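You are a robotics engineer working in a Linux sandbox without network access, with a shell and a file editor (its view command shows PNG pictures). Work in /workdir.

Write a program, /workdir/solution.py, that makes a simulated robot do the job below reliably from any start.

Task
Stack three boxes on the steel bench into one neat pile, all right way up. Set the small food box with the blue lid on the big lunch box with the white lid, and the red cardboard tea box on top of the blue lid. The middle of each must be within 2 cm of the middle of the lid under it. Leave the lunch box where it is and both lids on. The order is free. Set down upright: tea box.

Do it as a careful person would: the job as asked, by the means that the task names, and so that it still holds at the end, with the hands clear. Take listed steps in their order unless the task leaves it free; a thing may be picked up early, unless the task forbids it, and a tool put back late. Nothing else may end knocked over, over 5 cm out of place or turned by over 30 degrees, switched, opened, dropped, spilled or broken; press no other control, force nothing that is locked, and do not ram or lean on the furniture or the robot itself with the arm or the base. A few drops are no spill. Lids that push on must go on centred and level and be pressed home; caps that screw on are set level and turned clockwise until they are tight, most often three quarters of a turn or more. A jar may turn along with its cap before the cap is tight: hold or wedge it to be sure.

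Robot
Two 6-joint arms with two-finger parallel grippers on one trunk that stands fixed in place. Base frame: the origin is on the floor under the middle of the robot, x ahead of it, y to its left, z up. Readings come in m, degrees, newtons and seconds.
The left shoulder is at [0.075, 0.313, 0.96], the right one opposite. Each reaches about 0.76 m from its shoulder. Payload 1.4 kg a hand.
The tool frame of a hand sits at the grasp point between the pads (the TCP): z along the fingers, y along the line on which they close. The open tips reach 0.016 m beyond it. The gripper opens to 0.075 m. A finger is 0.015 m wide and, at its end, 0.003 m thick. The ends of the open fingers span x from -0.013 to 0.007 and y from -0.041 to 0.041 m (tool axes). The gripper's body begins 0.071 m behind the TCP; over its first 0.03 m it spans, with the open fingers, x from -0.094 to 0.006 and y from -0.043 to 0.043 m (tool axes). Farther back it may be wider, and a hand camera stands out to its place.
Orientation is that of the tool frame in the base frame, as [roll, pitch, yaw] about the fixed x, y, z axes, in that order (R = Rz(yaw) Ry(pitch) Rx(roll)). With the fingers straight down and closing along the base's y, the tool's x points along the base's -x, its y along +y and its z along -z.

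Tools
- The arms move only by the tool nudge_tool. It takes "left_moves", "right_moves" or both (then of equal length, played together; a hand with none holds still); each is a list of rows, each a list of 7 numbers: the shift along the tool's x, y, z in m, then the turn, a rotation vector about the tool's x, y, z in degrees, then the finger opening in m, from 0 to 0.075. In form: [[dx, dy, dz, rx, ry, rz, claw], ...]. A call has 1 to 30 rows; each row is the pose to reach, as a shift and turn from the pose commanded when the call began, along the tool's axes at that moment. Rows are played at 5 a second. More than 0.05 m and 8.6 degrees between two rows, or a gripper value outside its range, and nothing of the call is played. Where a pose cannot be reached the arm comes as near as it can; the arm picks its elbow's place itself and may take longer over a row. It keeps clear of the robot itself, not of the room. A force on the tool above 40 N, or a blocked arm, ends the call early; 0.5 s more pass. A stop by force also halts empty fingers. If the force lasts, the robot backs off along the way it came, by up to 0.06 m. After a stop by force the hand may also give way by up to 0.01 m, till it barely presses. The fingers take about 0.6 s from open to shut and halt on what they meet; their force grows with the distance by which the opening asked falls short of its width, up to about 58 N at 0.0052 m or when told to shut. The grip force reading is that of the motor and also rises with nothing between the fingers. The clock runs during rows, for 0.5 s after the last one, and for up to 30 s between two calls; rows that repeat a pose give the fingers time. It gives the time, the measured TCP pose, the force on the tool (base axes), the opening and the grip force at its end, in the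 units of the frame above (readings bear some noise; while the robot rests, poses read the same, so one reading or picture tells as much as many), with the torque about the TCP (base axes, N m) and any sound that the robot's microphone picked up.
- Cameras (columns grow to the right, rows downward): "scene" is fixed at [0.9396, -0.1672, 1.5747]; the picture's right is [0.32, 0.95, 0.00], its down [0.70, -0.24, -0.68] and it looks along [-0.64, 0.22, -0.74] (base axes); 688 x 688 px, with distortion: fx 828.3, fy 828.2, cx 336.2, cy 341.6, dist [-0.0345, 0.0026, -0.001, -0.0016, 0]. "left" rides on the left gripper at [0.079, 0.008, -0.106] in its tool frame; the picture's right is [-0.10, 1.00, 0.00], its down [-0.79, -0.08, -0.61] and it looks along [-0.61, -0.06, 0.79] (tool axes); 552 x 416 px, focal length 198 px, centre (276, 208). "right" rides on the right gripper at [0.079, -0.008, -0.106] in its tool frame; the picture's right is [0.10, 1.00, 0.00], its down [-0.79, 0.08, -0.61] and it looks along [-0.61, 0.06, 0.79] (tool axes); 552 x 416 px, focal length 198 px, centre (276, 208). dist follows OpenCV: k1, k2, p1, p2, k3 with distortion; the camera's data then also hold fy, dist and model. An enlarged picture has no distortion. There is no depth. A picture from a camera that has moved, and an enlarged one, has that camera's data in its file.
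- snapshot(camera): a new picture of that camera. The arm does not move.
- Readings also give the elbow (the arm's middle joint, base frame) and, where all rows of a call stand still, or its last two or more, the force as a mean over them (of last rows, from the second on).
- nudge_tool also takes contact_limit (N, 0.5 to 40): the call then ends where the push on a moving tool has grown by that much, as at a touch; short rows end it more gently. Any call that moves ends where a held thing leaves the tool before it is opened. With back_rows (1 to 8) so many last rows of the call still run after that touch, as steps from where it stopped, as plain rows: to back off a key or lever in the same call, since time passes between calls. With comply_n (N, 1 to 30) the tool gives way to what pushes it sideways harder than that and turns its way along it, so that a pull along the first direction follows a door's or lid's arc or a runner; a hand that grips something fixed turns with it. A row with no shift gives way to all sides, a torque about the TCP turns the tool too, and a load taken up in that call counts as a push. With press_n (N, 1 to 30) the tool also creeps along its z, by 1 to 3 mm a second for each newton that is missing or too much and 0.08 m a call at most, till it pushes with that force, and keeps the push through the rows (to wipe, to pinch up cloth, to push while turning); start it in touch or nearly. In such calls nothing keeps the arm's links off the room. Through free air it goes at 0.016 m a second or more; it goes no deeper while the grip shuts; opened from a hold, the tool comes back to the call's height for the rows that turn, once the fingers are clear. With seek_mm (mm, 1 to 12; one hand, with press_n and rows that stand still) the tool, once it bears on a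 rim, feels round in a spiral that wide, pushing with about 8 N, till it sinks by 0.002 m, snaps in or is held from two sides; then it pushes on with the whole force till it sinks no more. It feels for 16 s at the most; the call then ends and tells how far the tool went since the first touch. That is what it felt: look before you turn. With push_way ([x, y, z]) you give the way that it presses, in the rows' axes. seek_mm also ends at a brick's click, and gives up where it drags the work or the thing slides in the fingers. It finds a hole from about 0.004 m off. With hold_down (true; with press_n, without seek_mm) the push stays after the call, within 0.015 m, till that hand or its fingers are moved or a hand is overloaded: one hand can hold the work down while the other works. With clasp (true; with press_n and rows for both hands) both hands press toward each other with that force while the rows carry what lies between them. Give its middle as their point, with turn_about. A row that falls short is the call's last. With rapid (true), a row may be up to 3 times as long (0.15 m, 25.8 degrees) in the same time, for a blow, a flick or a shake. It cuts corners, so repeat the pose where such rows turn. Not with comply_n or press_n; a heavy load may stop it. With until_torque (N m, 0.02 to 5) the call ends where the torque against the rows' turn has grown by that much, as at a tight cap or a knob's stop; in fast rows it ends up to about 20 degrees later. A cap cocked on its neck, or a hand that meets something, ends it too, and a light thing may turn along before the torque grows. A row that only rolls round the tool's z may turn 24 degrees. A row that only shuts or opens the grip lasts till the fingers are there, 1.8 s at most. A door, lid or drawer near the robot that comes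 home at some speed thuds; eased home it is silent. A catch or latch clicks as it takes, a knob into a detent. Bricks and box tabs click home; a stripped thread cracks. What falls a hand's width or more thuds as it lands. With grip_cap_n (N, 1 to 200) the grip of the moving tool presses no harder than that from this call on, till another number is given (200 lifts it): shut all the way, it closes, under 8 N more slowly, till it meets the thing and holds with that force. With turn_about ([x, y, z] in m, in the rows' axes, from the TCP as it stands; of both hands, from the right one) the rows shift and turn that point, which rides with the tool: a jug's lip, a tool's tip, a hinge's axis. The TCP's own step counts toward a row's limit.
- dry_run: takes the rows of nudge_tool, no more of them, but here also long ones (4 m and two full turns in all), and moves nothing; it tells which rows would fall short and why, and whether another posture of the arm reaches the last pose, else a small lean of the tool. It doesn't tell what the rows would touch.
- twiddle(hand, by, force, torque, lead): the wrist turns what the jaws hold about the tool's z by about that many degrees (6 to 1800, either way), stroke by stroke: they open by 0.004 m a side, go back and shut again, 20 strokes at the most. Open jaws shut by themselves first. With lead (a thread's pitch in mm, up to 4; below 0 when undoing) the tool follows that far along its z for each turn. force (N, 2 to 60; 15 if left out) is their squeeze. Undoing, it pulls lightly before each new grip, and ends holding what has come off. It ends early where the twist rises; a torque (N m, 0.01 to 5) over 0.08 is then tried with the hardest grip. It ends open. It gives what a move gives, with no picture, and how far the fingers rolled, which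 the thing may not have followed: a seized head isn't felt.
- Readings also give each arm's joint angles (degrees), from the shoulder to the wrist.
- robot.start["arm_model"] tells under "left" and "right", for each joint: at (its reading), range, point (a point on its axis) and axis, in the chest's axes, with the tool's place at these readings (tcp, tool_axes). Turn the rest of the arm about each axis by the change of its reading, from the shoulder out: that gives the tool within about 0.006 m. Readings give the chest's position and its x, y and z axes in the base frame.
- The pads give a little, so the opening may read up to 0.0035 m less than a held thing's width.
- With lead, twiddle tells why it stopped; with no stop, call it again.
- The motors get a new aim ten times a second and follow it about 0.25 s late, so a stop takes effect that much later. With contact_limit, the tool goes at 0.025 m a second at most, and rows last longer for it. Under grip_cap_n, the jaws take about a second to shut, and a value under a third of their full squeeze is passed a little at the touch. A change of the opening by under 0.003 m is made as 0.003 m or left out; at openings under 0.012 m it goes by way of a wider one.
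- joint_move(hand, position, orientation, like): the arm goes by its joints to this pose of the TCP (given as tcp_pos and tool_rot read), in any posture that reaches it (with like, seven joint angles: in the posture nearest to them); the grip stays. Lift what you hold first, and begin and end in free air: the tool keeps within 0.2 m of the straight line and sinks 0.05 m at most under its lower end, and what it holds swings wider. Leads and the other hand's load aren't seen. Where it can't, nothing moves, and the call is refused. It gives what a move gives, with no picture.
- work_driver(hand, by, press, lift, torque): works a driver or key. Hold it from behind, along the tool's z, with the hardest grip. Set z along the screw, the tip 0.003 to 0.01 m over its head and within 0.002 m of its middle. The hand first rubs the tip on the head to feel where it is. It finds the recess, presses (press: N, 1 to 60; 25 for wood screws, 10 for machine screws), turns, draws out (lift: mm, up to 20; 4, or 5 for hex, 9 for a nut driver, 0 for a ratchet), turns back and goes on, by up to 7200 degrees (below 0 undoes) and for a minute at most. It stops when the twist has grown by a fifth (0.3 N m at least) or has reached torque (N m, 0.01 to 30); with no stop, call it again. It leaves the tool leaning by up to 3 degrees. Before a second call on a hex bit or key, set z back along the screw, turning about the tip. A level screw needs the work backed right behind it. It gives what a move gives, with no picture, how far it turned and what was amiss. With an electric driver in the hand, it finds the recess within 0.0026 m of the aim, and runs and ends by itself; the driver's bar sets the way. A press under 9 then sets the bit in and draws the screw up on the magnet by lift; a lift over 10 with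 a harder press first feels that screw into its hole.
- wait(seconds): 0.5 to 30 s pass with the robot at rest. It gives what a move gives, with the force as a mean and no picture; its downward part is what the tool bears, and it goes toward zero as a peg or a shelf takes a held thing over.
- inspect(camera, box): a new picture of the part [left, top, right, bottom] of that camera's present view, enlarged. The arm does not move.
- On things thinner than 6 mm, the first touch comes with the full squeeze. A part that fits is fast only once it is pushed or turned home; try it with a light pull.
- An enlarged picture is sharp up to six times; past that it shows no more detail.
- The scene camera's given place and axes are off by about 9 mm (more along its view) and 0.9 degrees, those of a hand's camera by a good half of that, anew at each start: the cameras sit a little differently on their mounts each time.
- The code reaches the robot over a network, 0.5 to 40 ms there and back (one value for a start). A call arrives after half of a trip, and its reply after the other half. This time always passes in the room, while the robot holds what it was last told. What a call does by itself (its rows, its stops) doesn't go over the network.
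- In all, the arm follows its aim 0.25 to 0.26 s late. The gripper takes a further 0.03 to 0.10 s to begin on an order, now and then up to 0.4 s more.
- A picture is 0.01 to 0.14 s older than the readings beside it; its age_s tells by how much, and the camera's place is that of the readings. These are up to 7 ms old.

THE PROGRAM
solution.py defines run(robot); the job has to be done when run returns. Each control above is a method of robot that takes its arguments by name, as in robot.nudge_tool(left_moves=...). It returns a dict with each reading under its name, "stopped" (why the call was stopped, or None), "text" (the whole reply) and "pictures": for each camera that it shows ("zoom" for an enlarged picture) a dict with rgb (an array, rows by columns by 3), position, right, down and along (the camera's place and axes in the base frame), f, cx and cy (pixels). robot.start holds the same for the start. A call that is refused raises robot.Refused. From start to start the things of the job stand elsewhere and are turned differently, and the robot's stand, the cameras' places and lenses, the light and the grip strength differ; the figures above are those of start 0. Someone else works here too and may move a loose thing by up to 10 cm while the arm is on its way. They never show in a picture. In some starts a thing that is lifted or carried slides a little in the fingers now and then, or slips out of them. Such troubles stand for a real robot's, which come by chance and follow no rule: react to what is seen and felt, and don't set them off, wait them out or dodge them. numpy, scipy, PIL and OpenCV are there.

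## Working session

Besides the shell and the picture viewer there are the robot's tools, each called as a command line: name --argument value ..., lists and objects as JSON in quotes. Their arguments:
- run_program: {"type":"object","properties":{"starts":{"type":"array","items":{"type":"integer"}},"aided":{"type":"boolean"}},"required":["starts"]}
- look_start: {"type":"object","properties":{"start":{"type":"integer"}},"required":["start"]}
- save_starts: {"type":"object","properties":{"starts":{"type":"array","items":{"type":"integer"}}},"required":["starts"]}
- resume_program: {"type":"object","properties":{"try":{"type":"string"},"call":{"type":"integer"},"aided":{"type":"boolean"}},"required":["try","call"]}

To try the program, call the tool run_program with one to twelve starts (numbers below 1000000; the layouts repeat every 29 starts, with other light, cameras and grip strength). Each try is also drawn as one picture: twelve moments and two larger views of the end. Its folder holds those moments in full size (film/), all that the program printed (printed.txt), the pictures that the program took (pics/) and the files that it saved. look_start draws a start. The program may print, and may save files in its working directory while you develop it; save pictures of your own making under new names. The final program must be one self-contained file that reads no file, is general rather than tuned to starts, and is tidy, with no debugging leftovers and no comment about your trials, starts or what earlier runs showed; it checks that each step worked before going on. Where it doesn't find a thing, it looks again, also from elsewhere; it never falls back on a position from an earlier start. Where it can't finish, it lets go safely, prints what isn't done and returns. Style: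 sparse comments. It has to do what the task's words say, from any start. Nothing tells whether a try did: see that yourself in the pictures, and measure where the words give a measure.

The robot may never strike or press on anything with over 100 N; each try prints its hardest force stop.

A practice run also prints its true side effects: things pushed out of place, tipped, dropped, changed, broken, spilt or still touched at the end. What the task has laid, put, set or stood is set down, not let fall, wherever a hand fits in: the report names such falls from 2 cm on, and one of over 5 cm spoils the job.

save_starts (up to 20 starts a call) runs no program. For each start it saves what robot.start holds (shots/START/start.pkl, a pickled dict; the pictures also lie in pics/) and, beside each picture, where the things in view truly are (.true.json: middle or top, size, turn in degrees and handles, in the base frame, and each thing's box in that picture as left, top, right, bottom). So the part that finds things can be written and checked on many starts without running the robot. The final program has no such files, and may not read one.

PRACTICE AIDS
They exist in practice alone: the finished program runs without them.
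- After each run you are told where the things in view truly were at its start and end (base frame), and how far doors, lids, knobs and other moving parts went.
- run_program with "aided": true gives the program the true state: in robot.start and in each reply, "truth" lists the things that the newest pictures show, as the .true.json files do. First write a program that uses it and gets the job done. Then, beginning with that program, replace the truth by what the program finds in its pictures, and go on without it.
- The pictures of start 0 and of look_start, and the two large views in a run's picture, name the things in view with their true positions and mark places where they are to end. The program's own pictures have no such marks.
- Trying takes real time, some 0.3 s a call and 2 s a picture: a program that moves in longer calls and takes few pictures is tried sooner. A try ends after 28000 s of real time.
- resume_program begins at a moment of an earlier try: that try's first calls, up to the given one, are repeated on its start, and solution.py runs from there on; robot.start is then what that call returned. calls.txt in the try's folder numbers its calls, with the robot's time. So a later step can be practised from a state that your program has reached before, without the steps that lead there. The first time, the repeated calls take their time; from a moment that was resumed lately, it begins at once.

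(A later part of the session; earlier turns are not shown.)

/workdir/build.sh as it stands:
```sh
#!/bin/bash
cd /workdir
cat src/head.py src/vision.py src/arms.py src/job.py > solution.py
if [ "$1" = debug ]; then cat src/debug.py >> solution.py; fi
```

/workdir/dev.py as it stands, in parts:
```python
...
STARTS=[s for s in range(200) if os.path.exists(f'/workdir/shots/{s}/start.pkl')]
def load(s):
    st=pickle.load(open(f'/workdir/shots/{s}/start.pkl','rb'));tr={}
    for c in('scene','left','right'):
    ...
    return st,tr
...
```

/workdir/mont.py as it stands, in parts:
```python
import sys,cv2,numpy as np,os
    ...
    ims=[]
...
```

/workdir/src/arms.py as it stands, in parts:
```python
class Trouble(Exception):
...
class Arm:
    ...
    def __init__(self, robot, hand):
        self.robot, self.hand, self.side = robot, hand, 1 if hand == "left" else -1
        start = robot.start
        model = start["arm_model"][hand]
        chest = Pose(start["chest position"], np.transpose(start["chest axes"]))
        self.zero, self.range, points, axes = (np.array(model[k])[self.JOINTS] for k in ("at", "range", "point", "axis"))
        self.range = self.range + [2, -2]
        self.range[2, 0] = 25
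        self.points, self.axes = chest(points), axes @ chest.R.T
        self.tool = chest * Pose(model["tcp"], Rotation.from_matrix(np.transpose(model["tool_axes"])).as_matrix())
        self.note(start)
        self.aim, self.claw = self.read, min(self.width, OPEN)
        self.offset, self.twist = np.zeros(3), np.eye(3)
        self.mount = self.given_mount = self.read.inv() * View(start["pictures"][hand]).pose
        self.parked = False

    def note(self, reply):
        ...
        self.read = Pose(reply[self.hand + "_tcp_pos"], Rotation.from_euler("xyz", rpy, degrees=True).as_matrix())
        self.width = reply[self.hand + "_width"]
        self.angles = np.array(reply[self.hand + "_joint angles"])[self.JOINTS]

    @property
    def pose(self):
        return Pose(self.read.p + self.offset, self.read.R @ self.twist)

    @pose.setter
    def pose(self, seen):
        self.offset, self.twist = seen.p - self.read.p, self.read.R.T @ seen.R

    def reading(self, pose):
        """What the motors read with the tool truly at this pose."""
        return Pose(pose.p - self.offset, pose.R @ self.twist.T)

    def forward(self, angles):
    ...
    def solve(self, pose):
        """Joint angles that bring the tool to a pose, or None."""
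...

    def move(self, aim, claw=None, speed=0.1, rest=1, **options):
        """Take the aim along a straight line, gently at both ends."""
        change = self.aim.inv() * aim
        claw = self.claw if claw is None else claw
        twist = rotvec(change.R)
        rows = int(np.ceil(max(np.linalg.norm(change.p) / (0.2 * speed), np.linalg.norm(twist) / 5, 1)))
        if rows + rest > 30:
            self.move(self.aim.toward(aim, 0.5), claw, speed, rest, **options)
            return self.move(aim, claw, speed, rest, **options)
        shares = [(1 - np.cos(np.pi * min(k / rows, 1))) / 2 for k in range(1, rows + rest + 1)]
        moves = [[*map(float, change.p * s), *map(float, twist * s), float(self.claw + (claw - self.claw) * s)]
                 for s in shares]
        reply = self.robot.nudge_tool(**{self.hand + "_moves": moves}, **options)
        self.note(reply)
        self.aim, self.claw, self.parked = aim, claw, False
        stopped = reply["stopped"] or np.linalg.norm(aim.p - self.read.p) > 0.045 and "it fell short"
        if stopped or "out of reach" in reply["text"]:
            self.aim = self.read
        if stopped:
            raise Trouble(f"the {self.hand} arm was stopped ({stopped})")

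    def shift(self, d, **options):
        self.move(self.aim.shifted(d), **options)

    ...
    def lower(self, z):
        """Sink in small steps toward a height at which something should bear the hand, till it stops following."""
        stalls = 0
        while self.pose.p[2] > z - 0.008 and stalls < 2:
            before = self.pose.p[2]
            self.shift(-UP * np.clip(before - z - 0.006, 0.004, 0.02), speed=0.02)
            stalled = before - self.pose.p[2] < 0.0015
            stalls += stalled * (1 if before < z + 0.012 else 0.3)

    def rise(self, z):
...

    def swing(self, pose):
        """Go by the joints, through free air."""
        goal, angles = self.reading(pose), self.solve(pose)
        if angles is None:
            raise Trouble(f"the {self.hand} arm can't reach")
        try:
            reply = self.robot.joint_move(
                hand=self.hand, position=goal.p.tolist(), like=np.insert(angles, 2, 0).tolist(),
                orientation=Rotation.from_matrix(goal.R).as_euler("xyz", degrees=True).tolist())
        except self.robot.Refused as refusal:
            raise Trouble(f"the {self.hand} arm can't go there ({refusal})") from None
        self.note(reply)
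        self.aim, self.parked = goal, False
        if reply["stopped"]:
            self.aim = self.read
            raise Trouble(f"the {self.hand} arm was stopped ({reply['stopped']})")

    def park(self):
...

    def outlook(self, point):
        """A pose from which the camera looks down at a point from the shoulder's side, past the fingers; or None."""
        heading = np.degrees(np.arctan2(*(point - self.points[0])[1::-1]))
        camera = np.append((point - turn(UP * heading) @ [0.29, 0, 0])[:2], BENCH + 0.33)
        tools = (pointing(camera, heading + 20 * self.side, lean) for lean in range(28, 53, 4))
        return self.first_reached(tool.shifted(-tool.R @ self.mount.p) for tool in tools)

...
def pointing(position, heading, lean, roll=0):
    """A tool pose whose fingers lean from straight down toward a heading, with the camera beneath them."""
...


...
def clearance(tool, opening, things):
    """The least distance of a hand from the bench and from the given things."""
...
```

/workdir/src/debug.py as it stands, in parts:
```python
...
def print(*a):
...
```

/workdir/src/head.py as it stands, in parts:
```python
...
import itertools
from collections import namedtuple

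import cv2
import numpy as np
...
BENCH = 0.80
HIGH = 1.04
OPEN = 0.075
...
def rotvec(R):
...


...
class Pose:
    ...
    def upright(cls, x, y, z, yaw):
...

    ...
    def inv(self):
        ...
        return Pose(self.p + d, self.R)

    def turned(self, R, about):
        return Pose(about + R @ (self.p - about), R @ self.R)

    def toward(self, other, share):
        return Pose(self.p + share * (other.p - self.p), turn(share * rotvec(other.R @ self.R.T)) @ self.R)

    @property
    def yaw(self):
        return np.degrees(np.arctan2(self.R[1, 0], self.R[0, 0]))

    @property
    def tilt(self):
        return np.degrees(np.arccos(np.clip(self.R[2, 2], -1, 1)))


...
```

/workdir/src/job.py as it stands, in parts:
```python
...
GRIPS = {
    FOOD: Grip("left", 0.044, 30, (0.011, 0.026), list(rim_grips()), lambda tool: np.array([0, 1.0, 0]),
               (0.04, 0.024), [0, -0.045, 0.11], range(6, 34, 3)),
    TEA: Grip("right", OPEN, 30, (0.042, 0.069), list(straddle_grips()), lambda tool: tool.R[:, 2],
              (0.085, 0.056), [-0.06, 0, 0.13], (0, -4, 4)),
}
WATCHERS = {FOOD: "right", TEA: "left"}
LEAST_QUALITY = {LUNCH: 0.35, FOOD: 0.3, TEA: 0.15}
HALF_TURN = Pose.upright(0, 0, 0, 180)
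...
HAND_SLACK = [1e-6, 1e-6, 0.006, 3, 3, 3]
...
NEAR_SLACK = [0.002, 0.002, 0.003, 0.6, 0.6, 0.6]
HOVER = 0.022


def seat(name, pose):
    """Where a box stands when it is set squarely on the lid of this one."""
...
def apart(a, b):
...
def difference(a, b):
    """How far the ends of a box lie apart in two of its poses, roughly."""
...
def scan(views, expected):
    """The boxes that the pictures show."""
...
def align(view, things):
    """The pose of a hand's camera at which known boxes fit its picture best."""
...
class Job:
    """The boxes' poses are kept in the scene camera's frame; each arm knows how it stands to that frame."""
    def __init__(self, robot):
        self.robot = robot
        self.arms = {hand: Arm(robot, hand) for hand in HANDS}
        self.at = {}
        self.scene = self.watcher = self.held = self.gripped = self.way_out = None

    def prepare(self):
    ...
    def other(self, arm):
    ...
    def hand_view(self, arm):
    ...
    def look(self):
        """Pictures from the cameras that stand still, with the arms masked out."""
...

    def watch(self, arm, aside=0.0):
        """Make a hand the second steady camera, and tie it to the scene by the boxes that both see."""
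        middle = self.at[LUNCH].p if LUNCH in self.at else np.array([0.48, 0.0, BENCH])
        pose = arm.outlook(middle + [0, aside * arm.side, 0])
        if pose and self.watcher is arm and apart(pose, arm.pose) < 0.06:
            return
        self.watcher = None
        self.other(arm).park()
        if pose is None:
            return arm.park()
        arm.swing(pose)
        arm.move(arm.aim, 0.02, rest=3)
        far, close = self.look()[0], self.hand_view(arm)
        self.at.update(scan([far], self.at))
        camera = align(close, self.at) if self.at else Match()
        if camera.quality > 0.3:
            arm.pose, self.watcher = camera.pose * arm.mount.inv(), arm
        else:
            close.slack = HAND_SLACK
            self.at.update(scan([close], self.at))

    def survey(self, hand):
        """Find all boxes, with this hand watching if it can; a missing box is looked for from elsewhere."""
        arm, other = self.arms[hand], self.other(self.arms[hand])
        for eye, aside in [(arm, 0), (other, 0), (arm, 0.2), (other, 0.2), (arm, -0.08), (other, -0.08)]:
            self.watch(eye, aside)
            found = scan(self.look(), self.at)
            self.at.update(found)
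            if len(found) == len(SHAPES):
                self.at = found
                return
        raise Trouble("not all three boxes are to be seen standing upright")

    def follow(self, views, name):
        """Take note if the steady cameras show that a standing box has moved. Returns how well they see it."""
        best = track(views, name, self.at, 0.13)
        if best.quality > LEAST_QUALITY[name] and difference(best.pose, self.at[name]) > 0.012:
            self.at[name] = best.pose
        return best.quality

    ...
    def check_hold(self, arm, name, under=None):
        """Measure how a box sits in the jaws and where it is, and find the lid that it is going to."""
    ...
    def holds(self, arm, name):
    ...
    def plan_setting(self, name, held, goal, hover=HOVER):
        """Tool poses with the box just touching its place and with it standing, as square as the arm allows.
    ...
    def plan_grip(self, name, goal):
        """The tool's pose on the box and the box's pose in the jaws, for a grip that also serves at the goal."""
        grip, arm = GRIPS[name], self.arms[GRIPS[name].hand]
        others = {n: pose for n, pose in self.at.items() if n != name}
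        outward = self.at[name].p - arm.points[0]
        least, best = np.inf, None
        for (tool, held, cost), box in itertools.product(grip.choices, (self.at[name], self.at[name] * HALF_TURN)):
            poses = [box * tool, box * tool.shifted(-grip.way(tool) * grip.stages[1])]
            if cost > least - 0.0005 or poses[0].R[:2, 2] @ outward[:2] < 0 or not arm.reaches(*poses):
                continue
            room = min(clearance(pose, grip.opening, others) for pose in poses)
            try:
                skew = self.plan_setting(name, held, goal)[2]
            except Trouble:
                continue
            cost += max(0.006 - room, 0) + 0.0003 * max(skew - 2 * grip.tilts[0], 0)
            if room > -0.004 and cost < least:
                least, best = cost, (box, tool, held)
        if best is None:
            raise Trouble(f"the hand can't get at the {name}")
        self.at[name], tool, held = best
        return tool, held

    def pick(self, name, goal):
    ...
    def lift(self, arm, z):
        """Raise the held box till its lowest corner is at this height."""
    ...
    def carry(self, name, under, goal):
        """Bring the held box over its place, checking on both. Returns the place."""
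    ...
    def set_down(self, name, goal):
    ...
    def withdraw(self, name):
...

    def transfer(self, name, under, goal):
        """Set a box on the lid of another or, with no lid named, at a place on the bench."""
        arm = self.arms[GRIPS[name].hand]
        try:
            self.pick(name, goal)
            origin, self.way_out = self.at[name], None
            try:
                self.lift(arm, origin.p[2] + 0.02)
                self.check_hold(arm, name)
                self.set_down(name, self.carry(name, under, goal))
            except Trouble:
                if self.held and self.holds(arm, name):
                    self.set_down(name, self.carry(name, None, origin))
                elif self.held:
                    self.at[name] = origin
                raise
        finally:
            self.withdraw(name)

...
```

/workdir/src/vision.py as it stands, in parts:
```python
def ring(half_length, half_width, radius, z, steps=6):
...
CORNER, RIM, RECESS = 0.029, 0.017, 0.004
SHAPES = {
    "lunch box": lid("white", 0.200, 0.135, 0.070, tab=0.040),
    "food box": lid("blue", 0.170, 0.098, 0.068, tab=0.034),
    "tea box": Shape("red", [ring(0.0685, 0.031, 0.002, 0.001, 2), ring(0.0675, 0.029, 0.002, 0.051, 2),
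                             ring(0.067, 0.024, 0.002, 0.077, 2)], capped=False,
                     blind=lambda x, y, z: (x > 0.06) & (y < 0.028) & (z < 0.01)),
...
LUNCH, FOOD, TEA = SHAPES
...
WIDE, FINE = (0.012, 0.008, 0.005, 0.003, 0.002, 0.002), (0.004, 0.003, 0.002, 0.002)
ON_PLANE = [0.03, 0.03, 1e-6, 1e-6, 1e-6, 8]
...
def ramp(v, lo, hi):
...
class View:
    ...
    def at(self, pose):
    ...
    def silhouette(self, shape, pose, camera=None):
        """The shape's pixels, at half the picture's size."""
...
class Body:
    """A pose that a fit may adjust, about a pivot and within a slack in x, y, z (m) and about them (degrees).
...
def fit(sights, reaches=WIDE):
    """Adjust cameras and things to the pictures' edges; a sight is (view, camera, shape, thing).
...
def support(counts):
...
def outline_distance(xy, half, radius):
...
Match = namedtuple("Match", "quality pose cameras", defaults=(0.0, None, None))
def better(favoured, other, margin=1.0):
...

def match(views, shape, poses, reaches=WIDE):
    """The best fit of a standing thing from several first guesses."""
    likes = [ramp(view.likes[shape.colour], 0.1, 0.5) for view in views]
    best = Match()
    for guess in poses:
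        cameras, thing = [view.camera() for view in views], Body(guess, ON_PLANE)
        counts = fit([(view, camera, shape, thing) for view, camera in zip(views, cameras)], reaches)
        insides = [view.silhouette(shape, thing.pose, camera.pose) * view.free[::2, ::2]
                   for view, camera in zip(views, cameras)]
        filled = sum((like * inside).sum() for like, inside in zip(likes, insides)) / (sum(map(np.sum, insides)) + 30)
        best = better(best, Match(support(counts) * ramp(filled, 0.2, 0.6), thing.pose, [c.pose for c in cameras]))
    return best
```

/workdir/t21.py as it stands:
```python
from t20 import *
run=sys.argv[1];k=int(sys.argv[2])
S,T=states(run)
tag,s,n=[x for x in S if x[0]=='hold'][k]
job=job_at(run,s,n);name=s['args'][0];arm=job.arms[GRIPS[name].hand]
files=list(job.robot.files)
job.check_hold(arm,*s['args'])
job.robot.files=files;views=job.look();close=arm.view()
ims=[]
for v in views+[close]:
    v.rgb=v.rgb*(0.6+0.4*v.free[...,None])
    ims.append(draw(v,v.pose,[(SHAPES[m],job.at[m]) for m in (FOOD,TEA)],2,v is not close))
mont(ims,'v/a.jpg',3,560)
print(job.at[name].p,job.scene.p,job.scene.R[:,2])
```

View /workdir/start0/pics/000_scene.png

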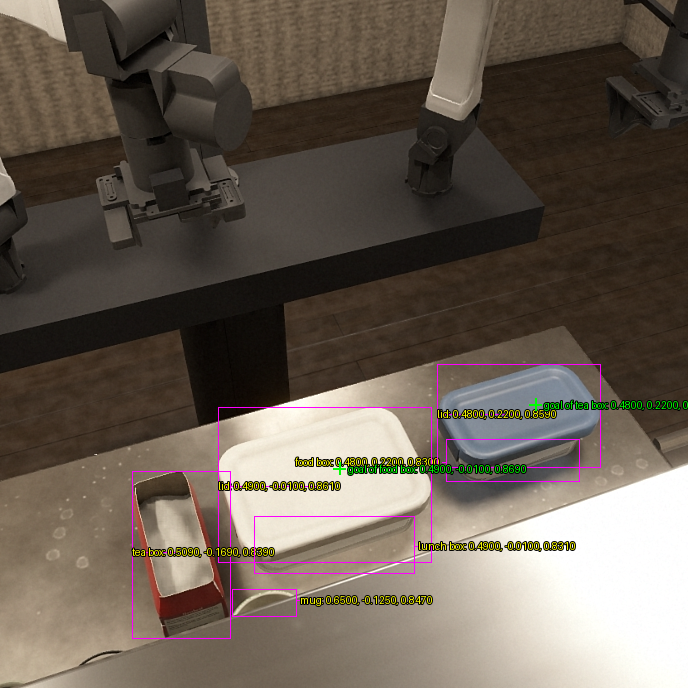

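```bash
cd /workdir; cp -r src /tmp/src_bak_020; python - <<'EOF'
import re
def sub(path,old,new,count=1):
    s=open(path).read(); assert s.count(old)>=1,(path,old); open(path,'w').write(s.replace(old,new,count))
V='src/vision.py'
s=open(V).read()
a=s.index('def match(views')
s=s[:a]+'''def colour_match(views, cameras, shape, pose):
    """How well the silhouettes are filled with the shape's colour and, for red, how little of it is left over."""
    area = inside = nearby = 0
    for view, camera in zip(views, cameras):
        mask, free = view.silhouette(shape, pose, camera), view.free[::2, ::2]
        like = ramp(view.likes[shape.colour], 0.1, 0.5) * free
        area, inside = area + (mask * free).sum(), inside + (mask * like).sum()
        nearby += (cv2.dilate(mask, np.ones((25, 25), np.uint8)) * like).sum()
    share = inside / (nearby + 1) if shape.colour == "red" else 1
    return ramp(inside / (area + 30), 0.2, 0.6) * ramp(share, 0.3, 0.85)


def match(views, shape, poses, reaches=WIDE):
    """The best fit of a standing thing from several first guesses."""
    best = Match()
    for guess in poses:
        cameras, thing = [view.camera() for view in views], Body(guess, ON_PLANE)
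        counts = fit([(view, camera, shape, thing) for view, camera in zip(views, cameras)], reaches)
        cameras = [camera.pose for camera in cameras]
        quality = support(counts) * colour_match(views, cameras, shape, thing.pose)
        best = better(best, Match(quality, thing.pose, cameras))
    return best
'''
open(V,'w').write(s)
EOF
export OMP_NUM_THREADS=1 OPENBLAS_NUM_THREADS=1
cat > t23.py <<'EOF'
from dev import *
import sys
class R: pass
rng=np.random.default_rng(int(sys.argv[1]))
def gap(at,name):
    pts=at[name](ring(*SHAPES[name].half,0.003 if name==TEA else CORNER,0,8));pts=np.vstack([pts+(np.roll(pts,1,0)-pts)*k/6 for k in range(6)])
    return min(outline_distance(p.inv()(pts)[:,:2],SHAPES[n].half,0.003 if n==TEA else CORNER).min() for n,p in at.items() if n!=name)
for it in range(int(sys.argv[2])):
    s=rng.choice([s for s in STARTS if s<29]);st,tr=load(s);o=[];t0=time.time()
    r=R();r.start=st;j=Job(r);base={LUNCH:tr['lunch'],FOOD:tr['food'],TEA:tr['tea']}
    name=list(base)[it%3]
    while True:
        a=rng.uniform(0,6.28);d=rng.uniform(0.04,0.10);at=dict(base);p=base[name]
        at[name]=Pose.upright(p.p[0]+d*np.cos(a),p.p[1]+d*np.sin(a),0.8,p.yaw+rng.uniform(-25,25))
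        X=at[name](SHAPES[name].points)[:,0]
        if gap(at,name)>0.008 and X.min()>base[FOOD].p[0]-0.17 and X.max()<base[FOOD].p[0]+0.13: break
    j.at=dict(at);g=seat(LUNCH,at[LUNCH]);bad=False
    try:
        tool,held=j.plan_grip(FOOD,g);a,_,sk=j.plan_setting(FOOD,held,g);o.append('dip %.0f hd %.0f set %.0f skew %d'%(tool.tilt-90,np.degrees(np.arctan2(tool.R[1,2],tool.R[0,2])),a.tilt-90,sk))
        j.at[FOOD]=g;g=seat(FOOD,g)
        tool,held=j.plan_grip(TEA,g);a,_,sk=j.plan_setting(TEA,held,g);o.append('z %.0f lean %.0f set %.0f skew %d room %.0f'%(tool.p[2]*1000,180-tool.tilt,180-a.tilt,sk,1000*clearance(j.at[TEA]*tool,OPEN,{n:p for n,p in j.at.items() if n!=TEA})))
    except Trouble as e: o.append('FAIL '+str(e))
    print(s,name[:4],np.round(at[name].p[:2],2),'y%.0f gap %.0f'%(at[name].yaw,gap(at,name)*1000),' | '.join(o),'%.1fs'%(time.time()-t0),flush=True)
EOF
(timeout 500 python t23.py 1 45 > /tmp/a.txt & timeout 500 python t23.py 2 45 > /tmp/b.txt; wait); cat /tmp/a.txt /tmp/b.txt | wc -l; grep -h FAIL /tmp/a.txt /tmp/b.txt; head -8 /tmp/a.txt
```

```text
90
20 food [0.36 0.25] y-67 gap 80 FAIL the hand can't get at the food box 0.2s
12 lunc [ 0.54 -0.03] y-99 gap 10 dip 12 hd 60 set 6 skew 6 | z 40 lean 50 set 50 skew 0 room 7 0.1s
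13 food [0.47 0.27] y-105 gap 90 dip 12 hd 60 set 6 skew 6 | z 40 lean 50 set 50 skew 0 room 25 0.1s
13 tea  [ 0.37 -0.24] y-1 gap 102 dip 16 hd 52 set 6 skew 6 | z 40 lean 50 set 50 skew 0 room 25 0.1s
7 lunc [ 0.44 -0.02] y-107 gap 22 dip 12 hd 52 set 6 skew 6 | z 40 lean 58 set 58 skew 0 room 5 0.3s
8 food [0.43 0.27] y-84 gap 41 dip 16 hd 52 set 6 skew 6 | z 40 lean 50 set 50 skew 0 room 25 0.1s
28 tea  [ 0.4  -0.39] y21 gap 173 dip 16 hd 60 set 6 skew 6 | z 40 lean 50 set 50 skew 0 room 25 0.1s
11 lunc [ 0.37 -0.02] y-112 gap 53 dip 16 hd 52 set 6 skew 6 | z 40 lean 50 set 50 skew 0 room 23 0.1s
1 food [0.47 0.31] y-90 gap 135 dip 12 hd 60 set 6 skew 6 | z 40 lean 50 set 50 skew 0 room 25 0.0s
```

```bash
cd /workdir; cat > ed.py <<'EOF'
def sub(path,old,new,count=1):
    s=open(path).read(); assert s.count(old)>=1,(path,old); open(path,'w').write(s.replace(old,new,count))
def between(path,a,b,new):
    s=open(path).read(); i=s.index(a); j=s.index(b,i) if b else len(s); open(path,'w').write(s[:i]+new+s[j:])
H,V,A,J='src/head.py','src/vision.py','src/arms.py','src/job.py'
EOF
python - <<'EOF'
from ed import *
sub(H,"from collections import namedtuple\n","from collections import namedtuple\nfrom contextlib import suppress\n")
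sub(A,'''        self.zero, self.range, points, axes = (np.array(model[k])[self.JOINTS] for k in ("at", "range", "point", "axis"))
        self.range = self.range + [2, -2]
''','''        self.zero, limits, points, axes = (np.array(model[k])[self.JOINTS] for k in ("at", "range", "point", "axis"))
        self.range = limits + [2, -2]
''')
between(A,"    def move(self, aim","    def shift(",'''    def command(self, control, aim, **arguments):
        try:
            reply = control(**arguments)
        except self.robot.Refused as refusal:
            raise Trouble(f"the {self.hand} arm can't go there ({refusal})") from None
        self.note(reply)
        stopped = reply["stopped"] or np.linalg.norm(aim.p - self.read.p) > 0.045 and "it fell short"
        self.aim, self.parked = self.read if stopped or "out of reach" in reply["text"] else aim, False
        if stopped:
            raise Trouble(f"the {self.hand} arm was stopped ({stopped})")

    def move(self, aim, claw=None, speed=0.1, rest=1, **options):
        """Take the aim along a straight line, gently at both ends."""
        change = self.aim.inv() * aim
        claw = self.claw if claw is None else claw
        twist = rotvec(change.R)
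        rows = int(np.ceil(max(np.linalg.norm(change.p) / (0.2 * speed), np.linalg.norm(twist) / 5, 1)))
        if rows + rest > 30:
            self.move(self.aim.toward(aim, 0.5), claw, speed, rest, **options)
            return self.move(aim, claw, speed, rest, **options)
        shares = [(1 - np.cos(np.pi * min(k / rows, 1))) / 2 for k in range(1, rows + rest + 1)]
        moves = [np.r_[change.p * s, twist * s, self.claw * (1 - s) + claw * s].round(5).tolist() for s in shares]
        self.claw = claw
        self.command(self.robot.nudge_tool, aim, **{self.hand + "_moves": moves}, **options)

''')
sub(A,"while self.pose.p[2] > z - 0.008 and stalls < 2:","while self.pose.p[2] > z - 0.008 and stalls < 2 and self.read.p[2] - self.aim.p[2] < 0.025:")
between(A,"    def swing(","    def outlook(",'''    def swing(self, pose):
        """Go by the joints, through free air."""
        goal, angles = self.reading(pose), self.solve(pose)
        if angles is None:
            raise Trouble(f"the {self.hand} arm can't reach")
        self.command(self.robot.joint_move, goal, hand=self.hand, position=goal.p.tolist(),
                     orientation=Rotation.from_matrix(goal.R).as_euler("xyz", degrees=True).tolist(),
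                     like=np.insert(angles, 2, 0).tolist())

    def park(self):
        if not self.parked:
            self.rise(HIGH)
            self.offset[2] = 0
            self.swing(self.truly(pointing([0.20, 0.52 * self.side, HIGH], 60 * self.side, 12)))
            self.parked = True

''')
between(A,"    @property\n    def pose(self):","    @pose.setter",'''    @property
    def pose(self):
        return self.truly(self.read)

''')
sub(A,'''    def reading(self, pose):
''','''    def truly(self, reading):
        return Pose(reading.p + self.offset, reading.R @ self.twist)

    def reading(self, pose):
''')

sub(J,'WATCHERS = {FOOD: "right", TEA: "left"}\n','PILE = ((FOOD, LUNCH), (TEA, FOOD))\n')
between(J,"    def watch(self","    def follow(",'''    def watch(self, arm, aside=0.0):
        """Make a hand the second steady camera, and tie it to the scene by the boxes that both see."""
        middle = self.at[LUNCH].p if LUNCH in self.at else AHEAD
        pose = arm.outlook(middle + [0, aside * arm.side, 0])
        if pose and self.watcher is arm and apart(pose, arm.pose) < 0.06:
            return
        self.watcher = None
        self.other(arm).park()
        if pose is None:
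            return arm.park()
        arm.swing(pose)
        arm.move(arm.aim, 0.02, rest=3)
        far, close = self.look()[0], self.hand_view(arm)
        things = {**self.at, **scan([far], self.at)}
        things.update({n: old for n, old in self.at.items() if difference(old, things[n]) < 0.015})
        camera = align(close, things) if things else Match()
        if camera.quality > 0.3:
            arm.pose, self.watcher = camera.pose * arm.mount.inv(), arm
        else:
            close.slack = HAND_SLACK
            self.at.update(scan([close], things))

    def survey(self):
        """Find all boxes; a missing one is looked for from elsewhere."""
        for aside, hand in itertools.product((0, 0.2, -0.08), ("right", "left")):
            with suppress(Trouble):
                self.watch(self.arms[hand], aside)
            self.seen = scan(self.look(), self.at)
            self.at.update(self.seen)
            if len(self.seen) == len(SHAPES):
                return
        raise Trouble("no upright " + " or ".join(name for name in SHAPES if name not in self.seen) + " is to be seen")

''')
sub(J,"HOVER = 0.022\n","HOVER = 0.022\nAHEAD = np.array([0.48, 0.0, BENCH])\n")
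sub(J,"        self.at = {}\n","        self.at, self.seen = {}, {}\n")
sub(J,"if room > -0.004 and cost < least:","if room > -0.010 and cost < least:")
between(J,"    def transfer(self",None,'''    def put_back(self, name, origin):
        """Return a box that is still in the jaws to where it stood or, failing that, lower it where it is."""
        arm = self.arms[GRIPS[name].hand]
        with suppress(Trouble):
            arm.move(arm.aim, rest=4)
            if self.holds(arm, name):
                return self.set_down(name, self.carry(name, None, origin))
        with suppress(Trouble):
            if self.holds(arm, name):
                arm.lower(BENCH + self.held.inv().p[2])
        self.at[name] = origin

    def transfer(self, name, under, goal):
        """Set a box on the lid of another or, with no lid named, at a place on the bench."""
        arm = self.arms[GRIPS[name].hand]
        with suppress(Trouble):
            self.watch(self.other(arm))
        try:
            self.pick(name, goal)
            origin, self.way_out = self.at[name], None
            try:
                self.lift(arm, origin.p[2] + 0.02)
                self.check_hold(arm, name)
                self.set_down(name, self.carry(name, under, goal))
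            except Trouble:
                self.put_back(name, origin)
                raise
        finally:
            self.withdraw(name)

    def offset(self, name, under):
        """How far a box was last seen from the middle of the lid it stands on; infinite if it stands elsewhere."""
        if name not in self.seen or under not in self.seen:
            return np.inf
        goal = seat(under, self.seen[under])
        return apart(self.seen[name], goal) if abs(self.seen[name].p[2] - goal.p[2]) < 0.01 else np.inf

    def next_move(self, tries):
        """The box to move next and the lid it goes on, if any."""
        covered = self.offset(TEA, FOOD) < np.inf
        if self.offset(FOOD, LUNCH) > (0.018 if covered or tries[FOOD] > 2 else 0.012):
            return (TEA, None) if covered else (FOOD, LUNCH)
        if self.offset(TEA, FOOD) > (0.018 if tries[TEA] > 2 else 0.014):
            return TEA, FOOD
        return None, None

    def stack(self):
        self.prepare()
        self.survey()
        tries, tea_home = {FOOD: 0, TEA: 0}, self.at[TEA]
        for _ in range(8):
            name, under = self.next_move(tries)
            if name is None:
                return
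            tries[name] += 1
            try:
                self.transfer(name, under, seat(under, self.at[under]) if under else tea_home)
            except Trouble as trouble:
                print(f"Looking again: {trouble}.")
            self.survey()


def run(robot):
    job = Job(robot)
    try:
        job.stack()
    except Trouble as trouble:
        print(f"Giving up: {trouble}.")
    for arm in job.arms.values():
        with suppress(Trouble):
            arm.park()
    for name, under in PILE:
        if job.offset(name, under) < 0.02:
            print(f"Done: the {name} stands on the {under}, {job.offset(name, under) * 1000:.0f} mm from the middle.")
        else:
            print(f"Not done: the {name} does not stand on the middle of the {under}.")
''')
EOF
./build.sh debug; python -c "import solution"; awk 'length>120' src/head.py src/vision.py src/arms.py src/job.py | wc -l
```

```text
1
```

run_program --starts '[21,29,137,250,1003,4571]' --aided true

```text
start 21: the program ran to its end; ended at 128 s after 130 calls; force stops 0; side effects: none; picture: runs/021_start21/film.png
truly, at the start (base frame, m): food box middle [0.48, 0.22, 0.83], turned -90.0 degrees; lid middle [0.49, -0.01, 0.861], turned -90.0 degrees; tea box middle [0.494, -0.16, 0.839], turned 0.0 degrees; lid middle [0.48, 0.22, 0.859], turned -90.0 degrees; handleless tea cup middle [0.635, -0.335, 0.839], turned -90.0 degrees; tumbler middle [0.65, -0.25, 0.846], turned -90.0 degrees; lunch box middle [0.49, -0.01, 0.831], turned -90.0 degrees; mug middle [0.65, -0.125, 0.847], turned -70.0 degrees; teapot lid middle [0.67, -0.458, 0.903], turned 80.0 degrees; teapot middle [0.67, -0.46, 0.847], turned 80.0 degrees; top bench unit drawer middle [0.647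, -0.022, 0.688], slid to 0.0 (shut 0.0, open 0.605); mug middle [0.71, -0.01, 0.847], turned -120.0 degrees
truly, at the end (base frame, m): food box middle [0.49, -0.005, 0.896], turned -88.0 degrees; lid middle [0.49, -0.01, 0.861], turned -90.0 degrees; tea box middle [0.491, -0.002, 0.973], turned 91.0 degrees; lid middle [0.49, -0.005, 0.925], turned -88.0 degrees
truly, parts that move: top bench unit drawer slides from 0 (shut) to 605 (open) mm: 0 at the start, 0 to 0 on the way, 0 at the end; second bench unit drawer slides from 0 (shut) to 605 (open) mm: 0 at the start, 0 to 0 on the way, 0 at the end; toaster browning dial turns from 0 (shut) to 250 (open) degrees: 100 at the start, 100 to 100 on the way, 100 at the end; toaster lever slides from 0 (shut) to 76 (open) mm: -0 at the start, -0 to -0 on the way, -0 at the end
Done: the food box stands on the lunch box, 6 mm from the middle.
Done: the tea box stands on the food box, 10 mm from the middle.

start 29: the program ran to its end; ended at 157 s after 158 calls; force stops 0; side effects: none; picture: runs/021_start29/film.png
truly, at the start (base frame, m): food box middle [0.48, 0.22, 0.83], turned -90.0 degrees; lid middle [0.49, -0.01, 0.861], turned -90.0 degrees; tea box middle [0.509, -0.169, 0.839], turned 0.0 degrees; lid middle [0.48, 0.22, 0.859], turned -90.0 degrees; handleless tea cup middle [0.635, -0.335, 0.839], turned -90.0 degrees; tumbler middle [0.65, -0.25, 0.846], turned -90.0 degrees; lunch box middle [0.49, -0.01, 0.831], turned -90.0 degrees; mug middle [0.65, -0.125, 0.847], turned -70.0 degrees; teapot middle [0.67, -0.46, 0.847], turned 80.0 degrees; toaster browning dial middle [0.747, -0.24, 0.838], turned to 100.0 degrees (shut 0.0, open 250.0); toaster cancel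 button middle [0.75, -0.18, 0.838], slid to -0.0 (shut 0.0, open 0.002); top bench unit drawer middle [0.647, -0.022, 0.688], slid to 0.0 (shut 0.0, open 0.605); mug middle [0.71, -0.01, 0.847], turned -120.0 degrees
truly, at the end (base frame, m): food box middle [0.49, -0.016, 0.896], turned -92.0 degrees; lid middle [0.49, -0.01, 0.861], turned -90.0 degrees; tea box middle [0.493, -0.002, 0.971], turned 89.0 degrees; lid middle [0.49, -0.016, 0.925], turned -92.0 degrees
truly, parts that move: toaster browning dial turns from 0 (shut) to 250 (open) degrees: 100 at the start, 100 to 100 on the way, 100 at the end; toaster cancel button slides from 0 (shut) to 2 (open) mm: -0 at the start, -0 to -0 on the way, -0 at the end; top bench unit drawer slides from 0 (shut) to 605 (open) mm: 0 at the start, 0 to 0 on the way, 0 at the end; kettle switch turns from 0 (shut) to 14 (open) degrees: 0 at the start, 0 to 0 on the way, 0 at the end; second bench unit drawer slides from 0 (shut) to 605 (open) mm: 0 at the start, 0 to 0 on the way, 0 at the end; toaster lever slides from 0 (shut) to 76 (open) mm: -0 at the start, -0 to -0 on the way, -0 at the end
Looking again: the tea box has moved.
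Done: the food box stands on the lunch box, 3 mm from the middle.
Done: the tea box stands on the food box, 14 mm from the middle.

start 137: the program ran to its end; ended at 143 s after 134 calls; force stops 0; side effects: none; picture: runs/021_start137/film.png
truly, at the start (base frame, m): food box middle [0.48, 0.22, 0.83], turned -90.0 degrees; lid middle [0.49, -0.01, 0.861], turned -90.0 degrees; tea box middle [0.494, -0.16, 0.839], turned 0.0 degrees; lid middle [0.48, 0.22, 0.859], turned -90.0 degrees; handleless tea cup middle [0.635, -0.335, 0.839], turned -90.0 degrees; tumbler middle [0.65, -0.25, 0.846], turned -90.0 degrees; teapot lid middle [0.67, -0.458, 0.903], turned 80.0 degrees; lunch box middle [0.49, -0.01, 0.831], turned -90.0 degrees; mug middle [0.65, -0.125, 0.847], turned -70.0 degrees; teapot middle [0.67, -0.46, 0.847], turned 80.0 degrees; toaster cancel button middle [0.75, -0.18, 0.838], slid to -0.0 (shut 0.0, open 0.002); top bench unit drawer middle [0.647, -0.022, 0.688], slid to 0.0 (shut 0.0, open 0.605); mug middle [0.71, -0.01, 0.847], turned -120.0 degrees
truly, at the end (base frame, m): food box middle [0.481, 0.0, 0.896], turned -86.0 degrees; lid middle [0.492, -0.007, 0.861], turned -89.0 degrees; tea box middle [0.484, 0.005, 0.973], turned 87.0 degrees; lid middle [0.481, 0.0, 0.925], turned -86.0 degrees
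truly, parts that move: toaster cancel button slides from 0 (shut) to 2 (open) mm: -0 at the start, -0 to -0 on the way, -0 at the end; top bench unit drawer slides from 0 (shut) to 605 (open) mm: 0 at the start, 0 to 0 on the way, 0 at the end; kettle switch turns from 0 (shut) to 14 (open) degrees: 0 at the start, 0 to 0 on the way, 0 at the end; second bench unit drawer slides from 0 (shut) to 605 (open) mm: 0 at the start, 0 to 0 on the way, 0 at the end; toaster browning dial turns from 0 (shut) to 250 (open) degrees: 100 at the start, 100 to 100 on the way, 100 at the end
Done: the food box stands on the lunch box, 13 mm from the middle.
Done: the tea box stands on the food box, 8 mm from the middle.

start 250: the program ran to its end; ended at 155 s after 142 calls; force stops 0; side effects: none; picture: runs/021_start250/film.png
truly, at the start (base frame, m): food box middle [0.48, 0.27, 0.83], turned -90.0 degrees; lid middle [0.49, 0.04, 0.861], turned -90.0 degrees; tea box middle [0.485, -0.15, 0.839], turned 0.0 degrees; lid middle [0.48, 0.27, 0.859], turned -90.0 degrees; handleless tea cup middle [0.635, -0.285, 0.839], turned -90.0 degrees; tumbler middle [0.65, -0.2, 0.846], turned -90.0 degrees; teapot lid middle [0.67, -0.408, 0.903], turned 80.0 degrees; teapot middle [0.67, -0.41, 0.847], turned 80.0 degrees; lunch box middle [0.49, 0.04, 0.831], turned -90.0 degrees; mug middle [0.65, -0.075, 0.847], turned -70.0 degrees; toaster browning dial middle [0.747, -0.19, 0.838], turned to 100.0 degrees (shut 0.0, open 250.0); sponge middle [0.67, 0.365, 0.816]; measuring jug middle [0.85, -0.335, 0.862], turned 10.0 degrees
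truly, at the end (base frame, m): food box middle [0.493, 0.04, 0.896], turned -89.0 degrees; lid middle [0.49, 0.04, 0.861], turned -90.0 degrees; tea box middle [0.494, 0.043, 0.973], turned 91.0 degrees; lid middle [0.493, 0.04, 0.925], turned -89.0 degrees
truly, parts that move: toaster browning dial turns from 0 (shut) to 250 (open) degrees: 100 at the start, 100 to 100 on the way, 100 at the end; top bench unit drawer slides from 0 (shut) to 605 (open) mm: 0 at the start, 0 to 0 on the way, 0 at the end; second bench unit drawer slides from 0 (shut) to 605 (open) mm: 0 at the start, 0 to 0 on the way, 0 at the end; toaster lever slides from 0 (shut) to 76 (open) mm: -0 at the start, -0 to -0 on the way, -0 at the end; kettle lid turns from 0 (shut) to 82 (open) degrees: -0 at the start, -0 to -0 on the way, -0 at the end
Done: the food box stands on the lunch box, 2 mm from the middle.
Done: the tea box stands on the food box, 4 mm from the middle.

start 1003: the program ran to its end; ended at 128 s after 130 calls; force stops 0; side effects: none; picture: runs/021_start1003/film.png
truly, at the start (base frame, m): food box middle [0.53, 0.27, 0.83], turned -90.0 degrees; lid middle [0.54, 0.04, 0.861], turned -90.0 degrees; tea box middle [0.452, -0.224, 0.839], turned 0.0 degrees; lid middle [0.53, 0.27, 0.859], turned -90.0 degrees; handleless tea cup middle [0.685, -0.285, 0.839], turned -90.0 degrees; tumbler middle [0.7, -0.2, 0.846], turned -90.0 degrees; teapot lid middle [0.72, -0.408, 0.903], turned 80.0 degrees; teapot middle [0.72, -0.41, 0.847], turned 80.0 degrees; lunch box middle [0.54, 0.04, 0.831], turned -90.0 degrees; mug middle [0.7, -0.075, 0.847], turned -70.0 degrees; toaster browning dial middle [0.797, -0.19, 0.838], turned to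 100.0 degrees (shut 0.0, open 250.0); toaster cancel button middle [0.8, -0.13, 0.838], slid to -0.0 (shut 0.0, open 0.002)
truly, at the end (base frame, m): food box middle [0.543, 0.039, 0.896], turned -90.0 degrees; lid middle [0.54, 0.04, 0.861], turned -90.0 degrees; tea box middle [0.548, 0.038, 0.973], turned 86.0 degrees; lid middle [0.543, 0.039, 0.925], turned -90.0 degrees
truly, parts that move: toaster browning dial turns from 0 (shut) to 250 (open) degrees: 100 at the start, 100 to 100 on the way, 100 at the end; toaster cancel button slides from 0 (shut) to 2 (open) mm: -0 at the start, -0 to -0 on the way, -0 at the end; top bench unit drawer slides from 0 (shut) to 605 (open) mm: 0 at the start, 0 to 0 on the way, 0 at the end; kettle switch turns from 0 (shut) to 14 (open) degrees: 0 at the start, 0 to 0 on the way, 0 at the end; second bench unit drawer slides from 0 (shut) to 605 (open) mm: 0 at the start, 0 to 0 on the way, 0 at the end; toaster lever slides from 0 (shut) to 76 (open) mm: -0 at the start, -0 to -0 on the way, -0 at the end; kettle lid turns from 0 (shut) to 82 (open) degrees: -0 at the start, -0 to -0 on the way, -0 at the end
Done: the food box stands on the lunch box, 2 mm from the middle.
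Done: the tea box stands on the food box, 4 mm from the middle.

start 4571: the program ran to its end; ended at 123 s after 122 calls; force stops 0; side effects: none; picture: runs/021_start4571/film.png
truly, at the start (base frame, m): food box middle [0.48, 0.27, 0.83], turned -90.0 degrees; lid middle [0.49, 0.04, 0.861], turned -90.0 degrees; tea box middle [0.485, -0.15, 0.839], turned 0.0 degrees; lid middle [0.48, 0.27, 0.859], turned -90.0 degrees; handleless tea cup middle [0.635, -0.285, 0.839], turned -90.0 degrees; tumbler middle [0.65, -0.2, 0.846], turned -90.0 degrees; teapot lid middle [0.67, -0.408, 0.903], turned 80.0 degrees; teapot middle [0.67, -0.41, 0.847], turned 80.0 degrees; mug middle [0.65, -0.075, 0.847], turned -70.0 degrees; lunch box middle [0.49, 0.04, 0.831], turned -90.0 degrees; toaster browning dial middle [0.747, -0.19, 0.838], turned to 100.0 degrees (shut 0.0, open 250.0); toaster cancel button middle [0.75, -0.13, 0.838], slid to -0.0 (shut 0.0, open 0.002); measuring jug middle [0.85, -0.335, 0.862], turned 10.0 degrees
truly, at the end (base frame, m): food box middle [0.494, 0.039, 0.896], turned -88.0 degrees; lid middle [0.49, 0.04, 0.861], turned -90.0 degrees; tea box middle [0.493, 0.038, 0.973], turned 94.0 degrees; lid middle [0.494, 0.039, 0.925], turned -88.0 degrees
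truly, parts that move: toaster browning dial turns from 0 (shut) to 250 (open) degrees: 100 at the start, 100 to 100 on the way, 100 at the end; toaster cancel button slides from 0 (shut) to 2 (open) mm: -0 at the start, -0 to -0 on the way, -0 at the end; top bench unit drawer slides from 0 (shut) to 605 (open) mm: 0 at the start, 0 to 0 on the way, 0 at the end; second bench unit drawer slides from 0 (shut) to 605 (open) mm: 0 at the start, 0 to 0 on the way, 0 at the end; toaster lever slides from 0 (shut) to 76 (open) mm: -0 at the start, -0 to -0 on the way, -0 at the end
Done: the food box stands on the lunch box, 3 mm from the middle.
Done: the tea box stands on the food box, 1 mm from the middle.
```

```bash
cd /workdir; W=175 ./lg 021_start29 70 200 | grep -v "watch" | sed 's/food \[[^|]*| //; s/| lunc.*//' | cut -c1-175; echo; W=175 ./lg 021_start137 30 90 | grep -v "watch"  | sed 's/| tea[^|]*//' | cut -c1-175
```

```text
 74.3 align q 0.86 [0.88 0.77 0.52] #13 0.4s
 74.3 plan tea dip 48 heading 0
 78.7 locate tea q [0.53 0.19 0.68] #14 [0.504 -0.182 0.8 ] y0.3 off 0 err [-9. -7. 2.] [-2.7 -6.2 1.7]
 78.7 true tea [0.509, -0.169, 0.839] y0.0 
 80.5 home_in tea q [0.6] #15 [0.504 -0.182 0.8 ] y0.3 off 0 err [-9. -8. 5.] [-2.6 -6.2 1.7]
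 80.5 true tea [0.509, -0.169, 0.839] y0.0 
 82.7 home_in tea q [0.79] #16 [0.504 -0.182 0.8 ] y0.3 off 0 err [-8. -6. 6.] [-2.6 -6.2 1.7]
 82.7 true tea [0.509, -0.169, 0.839] y0.0 
 88.7 picked tea w 0.0643 q [20. 26. 0. 111. 9. 104. 14.]
 90.9 held tea q [0.62 0.54 0.08 0.68 0.06] #19 w 0.0643 drot [-1.2 -1.3 0.6] dp [0. 0. 2.] => [0.504 -0.182 0.818] y1.8 t3.3 err [-12. -5. 2.] 
 90.9 true tea [0.509, -0.171, 0.859] y0.0 t3 
 100.6 held tea q [0.78 0. 0.44 0.28 0.42] #22 w 0.0643 drot [-0.5 2. 0.3] dp [3. 0. 4.] => [0.49 -0.05 0.971] y79.5 t5.5 err [-5. -20. 3.] RELERR [5. -13. -1.] tilt 5/10
 100.6 true tea [0.493, -0.021, 1.011] y77.0 t10 
 103.4 held tea q [0.61 0. 0.39 0.4 0.33] #25 w 0.0643 drot [-0.3 2.9 -0.1] dp [3. 0. 4.] => [0.482 -0.027 0.95 ] y90.5 t2.7 err [-6. -18. 3.] RELERR [6. -12. -3.] tilt 3/7
 103.4 true tea [0.484, -0.001, 0.992] y89.0 t7 
 111.9 set down tea [0.484 -0.028 0.934] y-89.1 tool [0.487 -0.05 0.976] y-88.8 t135.7 q [26. 43. 0. 49. 68. 60. -59.]
 126.0 align q 0.76 [0.91 0.66 0.61] #26 0.4s
 126.0 survey lunc [0.481 -0.024 0.8 ] y90.7 | tea [0.482 -0.014 0.934] y89.8 offsets 5 15 RELERR [1. 1. 0.] tilt 0/0 RELERR [-3. 1. 2.] til
 126.0 true tea [0.493, -0.002, 0.971] y89.0 t2 
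 132.3 align q 0.79 [0.88 0.76 0.51] #27 0.4s
 132.3 plan tea dip 40 heading 0
 136.6 locate tea q [0.1 0.21 0.58] #28 [0.482 -0.014 0.934] y89.8 off 0 err [0. -1. 22.] [1.1 -7.3 -1.9]
 136.6 true tea [0.493, -0.002, 0.971] y89.0 t2 
 141.8 home_in FAILED tea [0.01] #29
 141.8 true tea [0.493, -0.002, 0.971] y89.0 t2 
 146.6 PRINT Looking again: the tea has moved.
 153.3 align q 0.81 [0.91 0.59 0.64] #30 0.5s
 153.3 survey lunc [0.481 -0.024 0.8 ] y90.7 | tea [0.482 -0.014 0.934] y89.8 offsets 3 14 RELERR [-0. 3. 0.] tilt 0/0 RELERR [-2. -0. 2.] t
 153.3 true tea [0.493, -0.002, 0.971] y89.0 t2 
 156.6 PRINT Done: the food stands on the lunch, 3 mm from the middle.
 156.6 PRINT Done: the tea stands on the food, 14 mm from the middle.

 34.9 picked food w 0.0171 q [-12. 37. 0. 152. -84. 40. 72.]
 36.5 held food q [0.6 0.8 0.26 0.81 0. ] #6 w 0.0164 drot [2.6 2.2 2.2] dp [-3. 0. 1.] => [0.476 0.218 0.825] y-94.4 t10.0 err [5. -3. -3.] 
 36.5 true food [0.483, 0.215, 0.855] y-95.0 t8 | lunc [0.49, -0.01, 0.831] y-90.0 t0
 45.0 held food q [0.52 0. 0.54 0.39 0.05] #9 w 0.0164 drot [0.6 14.6 1.7] dp [3. 0. 5.] => [0.464 -0.028 0.911] y-101.0 t9.4 err [1. 6. -7.] RELERR [-1. -4. 5.] tilt 9/10
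 45.0 true food [0.481, -0.012, 0.936] y-92.0 t10 | lunc [0.49, -0.01, 0.831] y-90.0 t0
 50.9 held food q [0.66 0. 0.55 0.81 0.63] #12 w 0.0164 drot [2.6 6.1 2.1] dp [-2. -0. 13.] => [0.477 -0.015 0.881] y-85.5 t11.8 err [-3. -3. -15.] RELERR [7. -4. -4.] tilt 12
 50.9 true food [0.484, -0.003, 0.914] y-83.0 t12 | lunc [0.49, -0.01, 0.831] y-90.0 t0
 55.2 held food q [0.71 0. 0.53 0.78 0.68] #15 w 0.0164 drot [2.1 4.6 1.8] dp [-6. 1. 15.] => [0.473 -0.018 0.892] y-89.8 t9.3 err [-5. -6. -15.] RELERR [9. -4. -5.] tilt 9/8
 55.2 true food [0.479, -0.004, 0.927] y-88.0 t8 | lunc [0.49, -0.01, 0.831] y-90.0 t0
 67.4 set down food [0.479 -0.023 0.866] y88.8 tool [0.411 -0.017 0.932] y-122.8 t98.8 q [37. 24. 0. 146. -74. 94. 89.]
 76.5 survey lunc [0.479 -0.024 0.8 ] y88.5 | food [0.47 -0.022 0.866] y-88.5 
 76.5 true food [0.48, -0.004, 0.896] y-87.0 | lunc [0.49, -0.01, 0.831] y-90.0 t0
 83.9 align q 0.85 [0.9 0.75 0.5 ] #16 0.5s
 83.9 plan tea dip 56 heading 0
 88.9 locate tea q [0.49 0.55 0.41] #17 [0.493 -0.162 0.8 ] y0.6 off 0 err [-3. -9. -7.] [-2.1 -0.7 1. ]
 88.9 true food [0.48, -0.004, 0.896] y-87.0 | lunc [0.49, -0.01, 0.831] y-90.0 t0
```

```bash
cd /workdir; python t21.py 021_start137 3; cp v/a.jpg v/b.jpg; python mont.py v/c.jpg 4 420 runs/021_start29/fit_02[6-9].jpg; python mont.py v/a.jpg 1 1500 v/b.jpg v/c.jpg
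```

```text
Traceback (most recent call last):
  File "/workdir/t21.py", line 5, in <module>
    job=job_at(run,s,n);name=s['args'][0];arm=job.arms[GRIPS[name].hand]
  File "/workdir/t20.py", line 11, in job_at
    st=pickle.load(open('/workdir/shots/%d/start.pkl'%int(run.split('start')[1]),'rb'))
                   ~~~~^^^^^^^^^^^^^^^^^^^^^^^^^^^^^^^^^^^^^^^^^^^^^^^^^^^^^^^^^^^^^^^
FileNotFoundError: [Errno 2] No such file or directory: '/workdir/shots/137/start.pkl'
```

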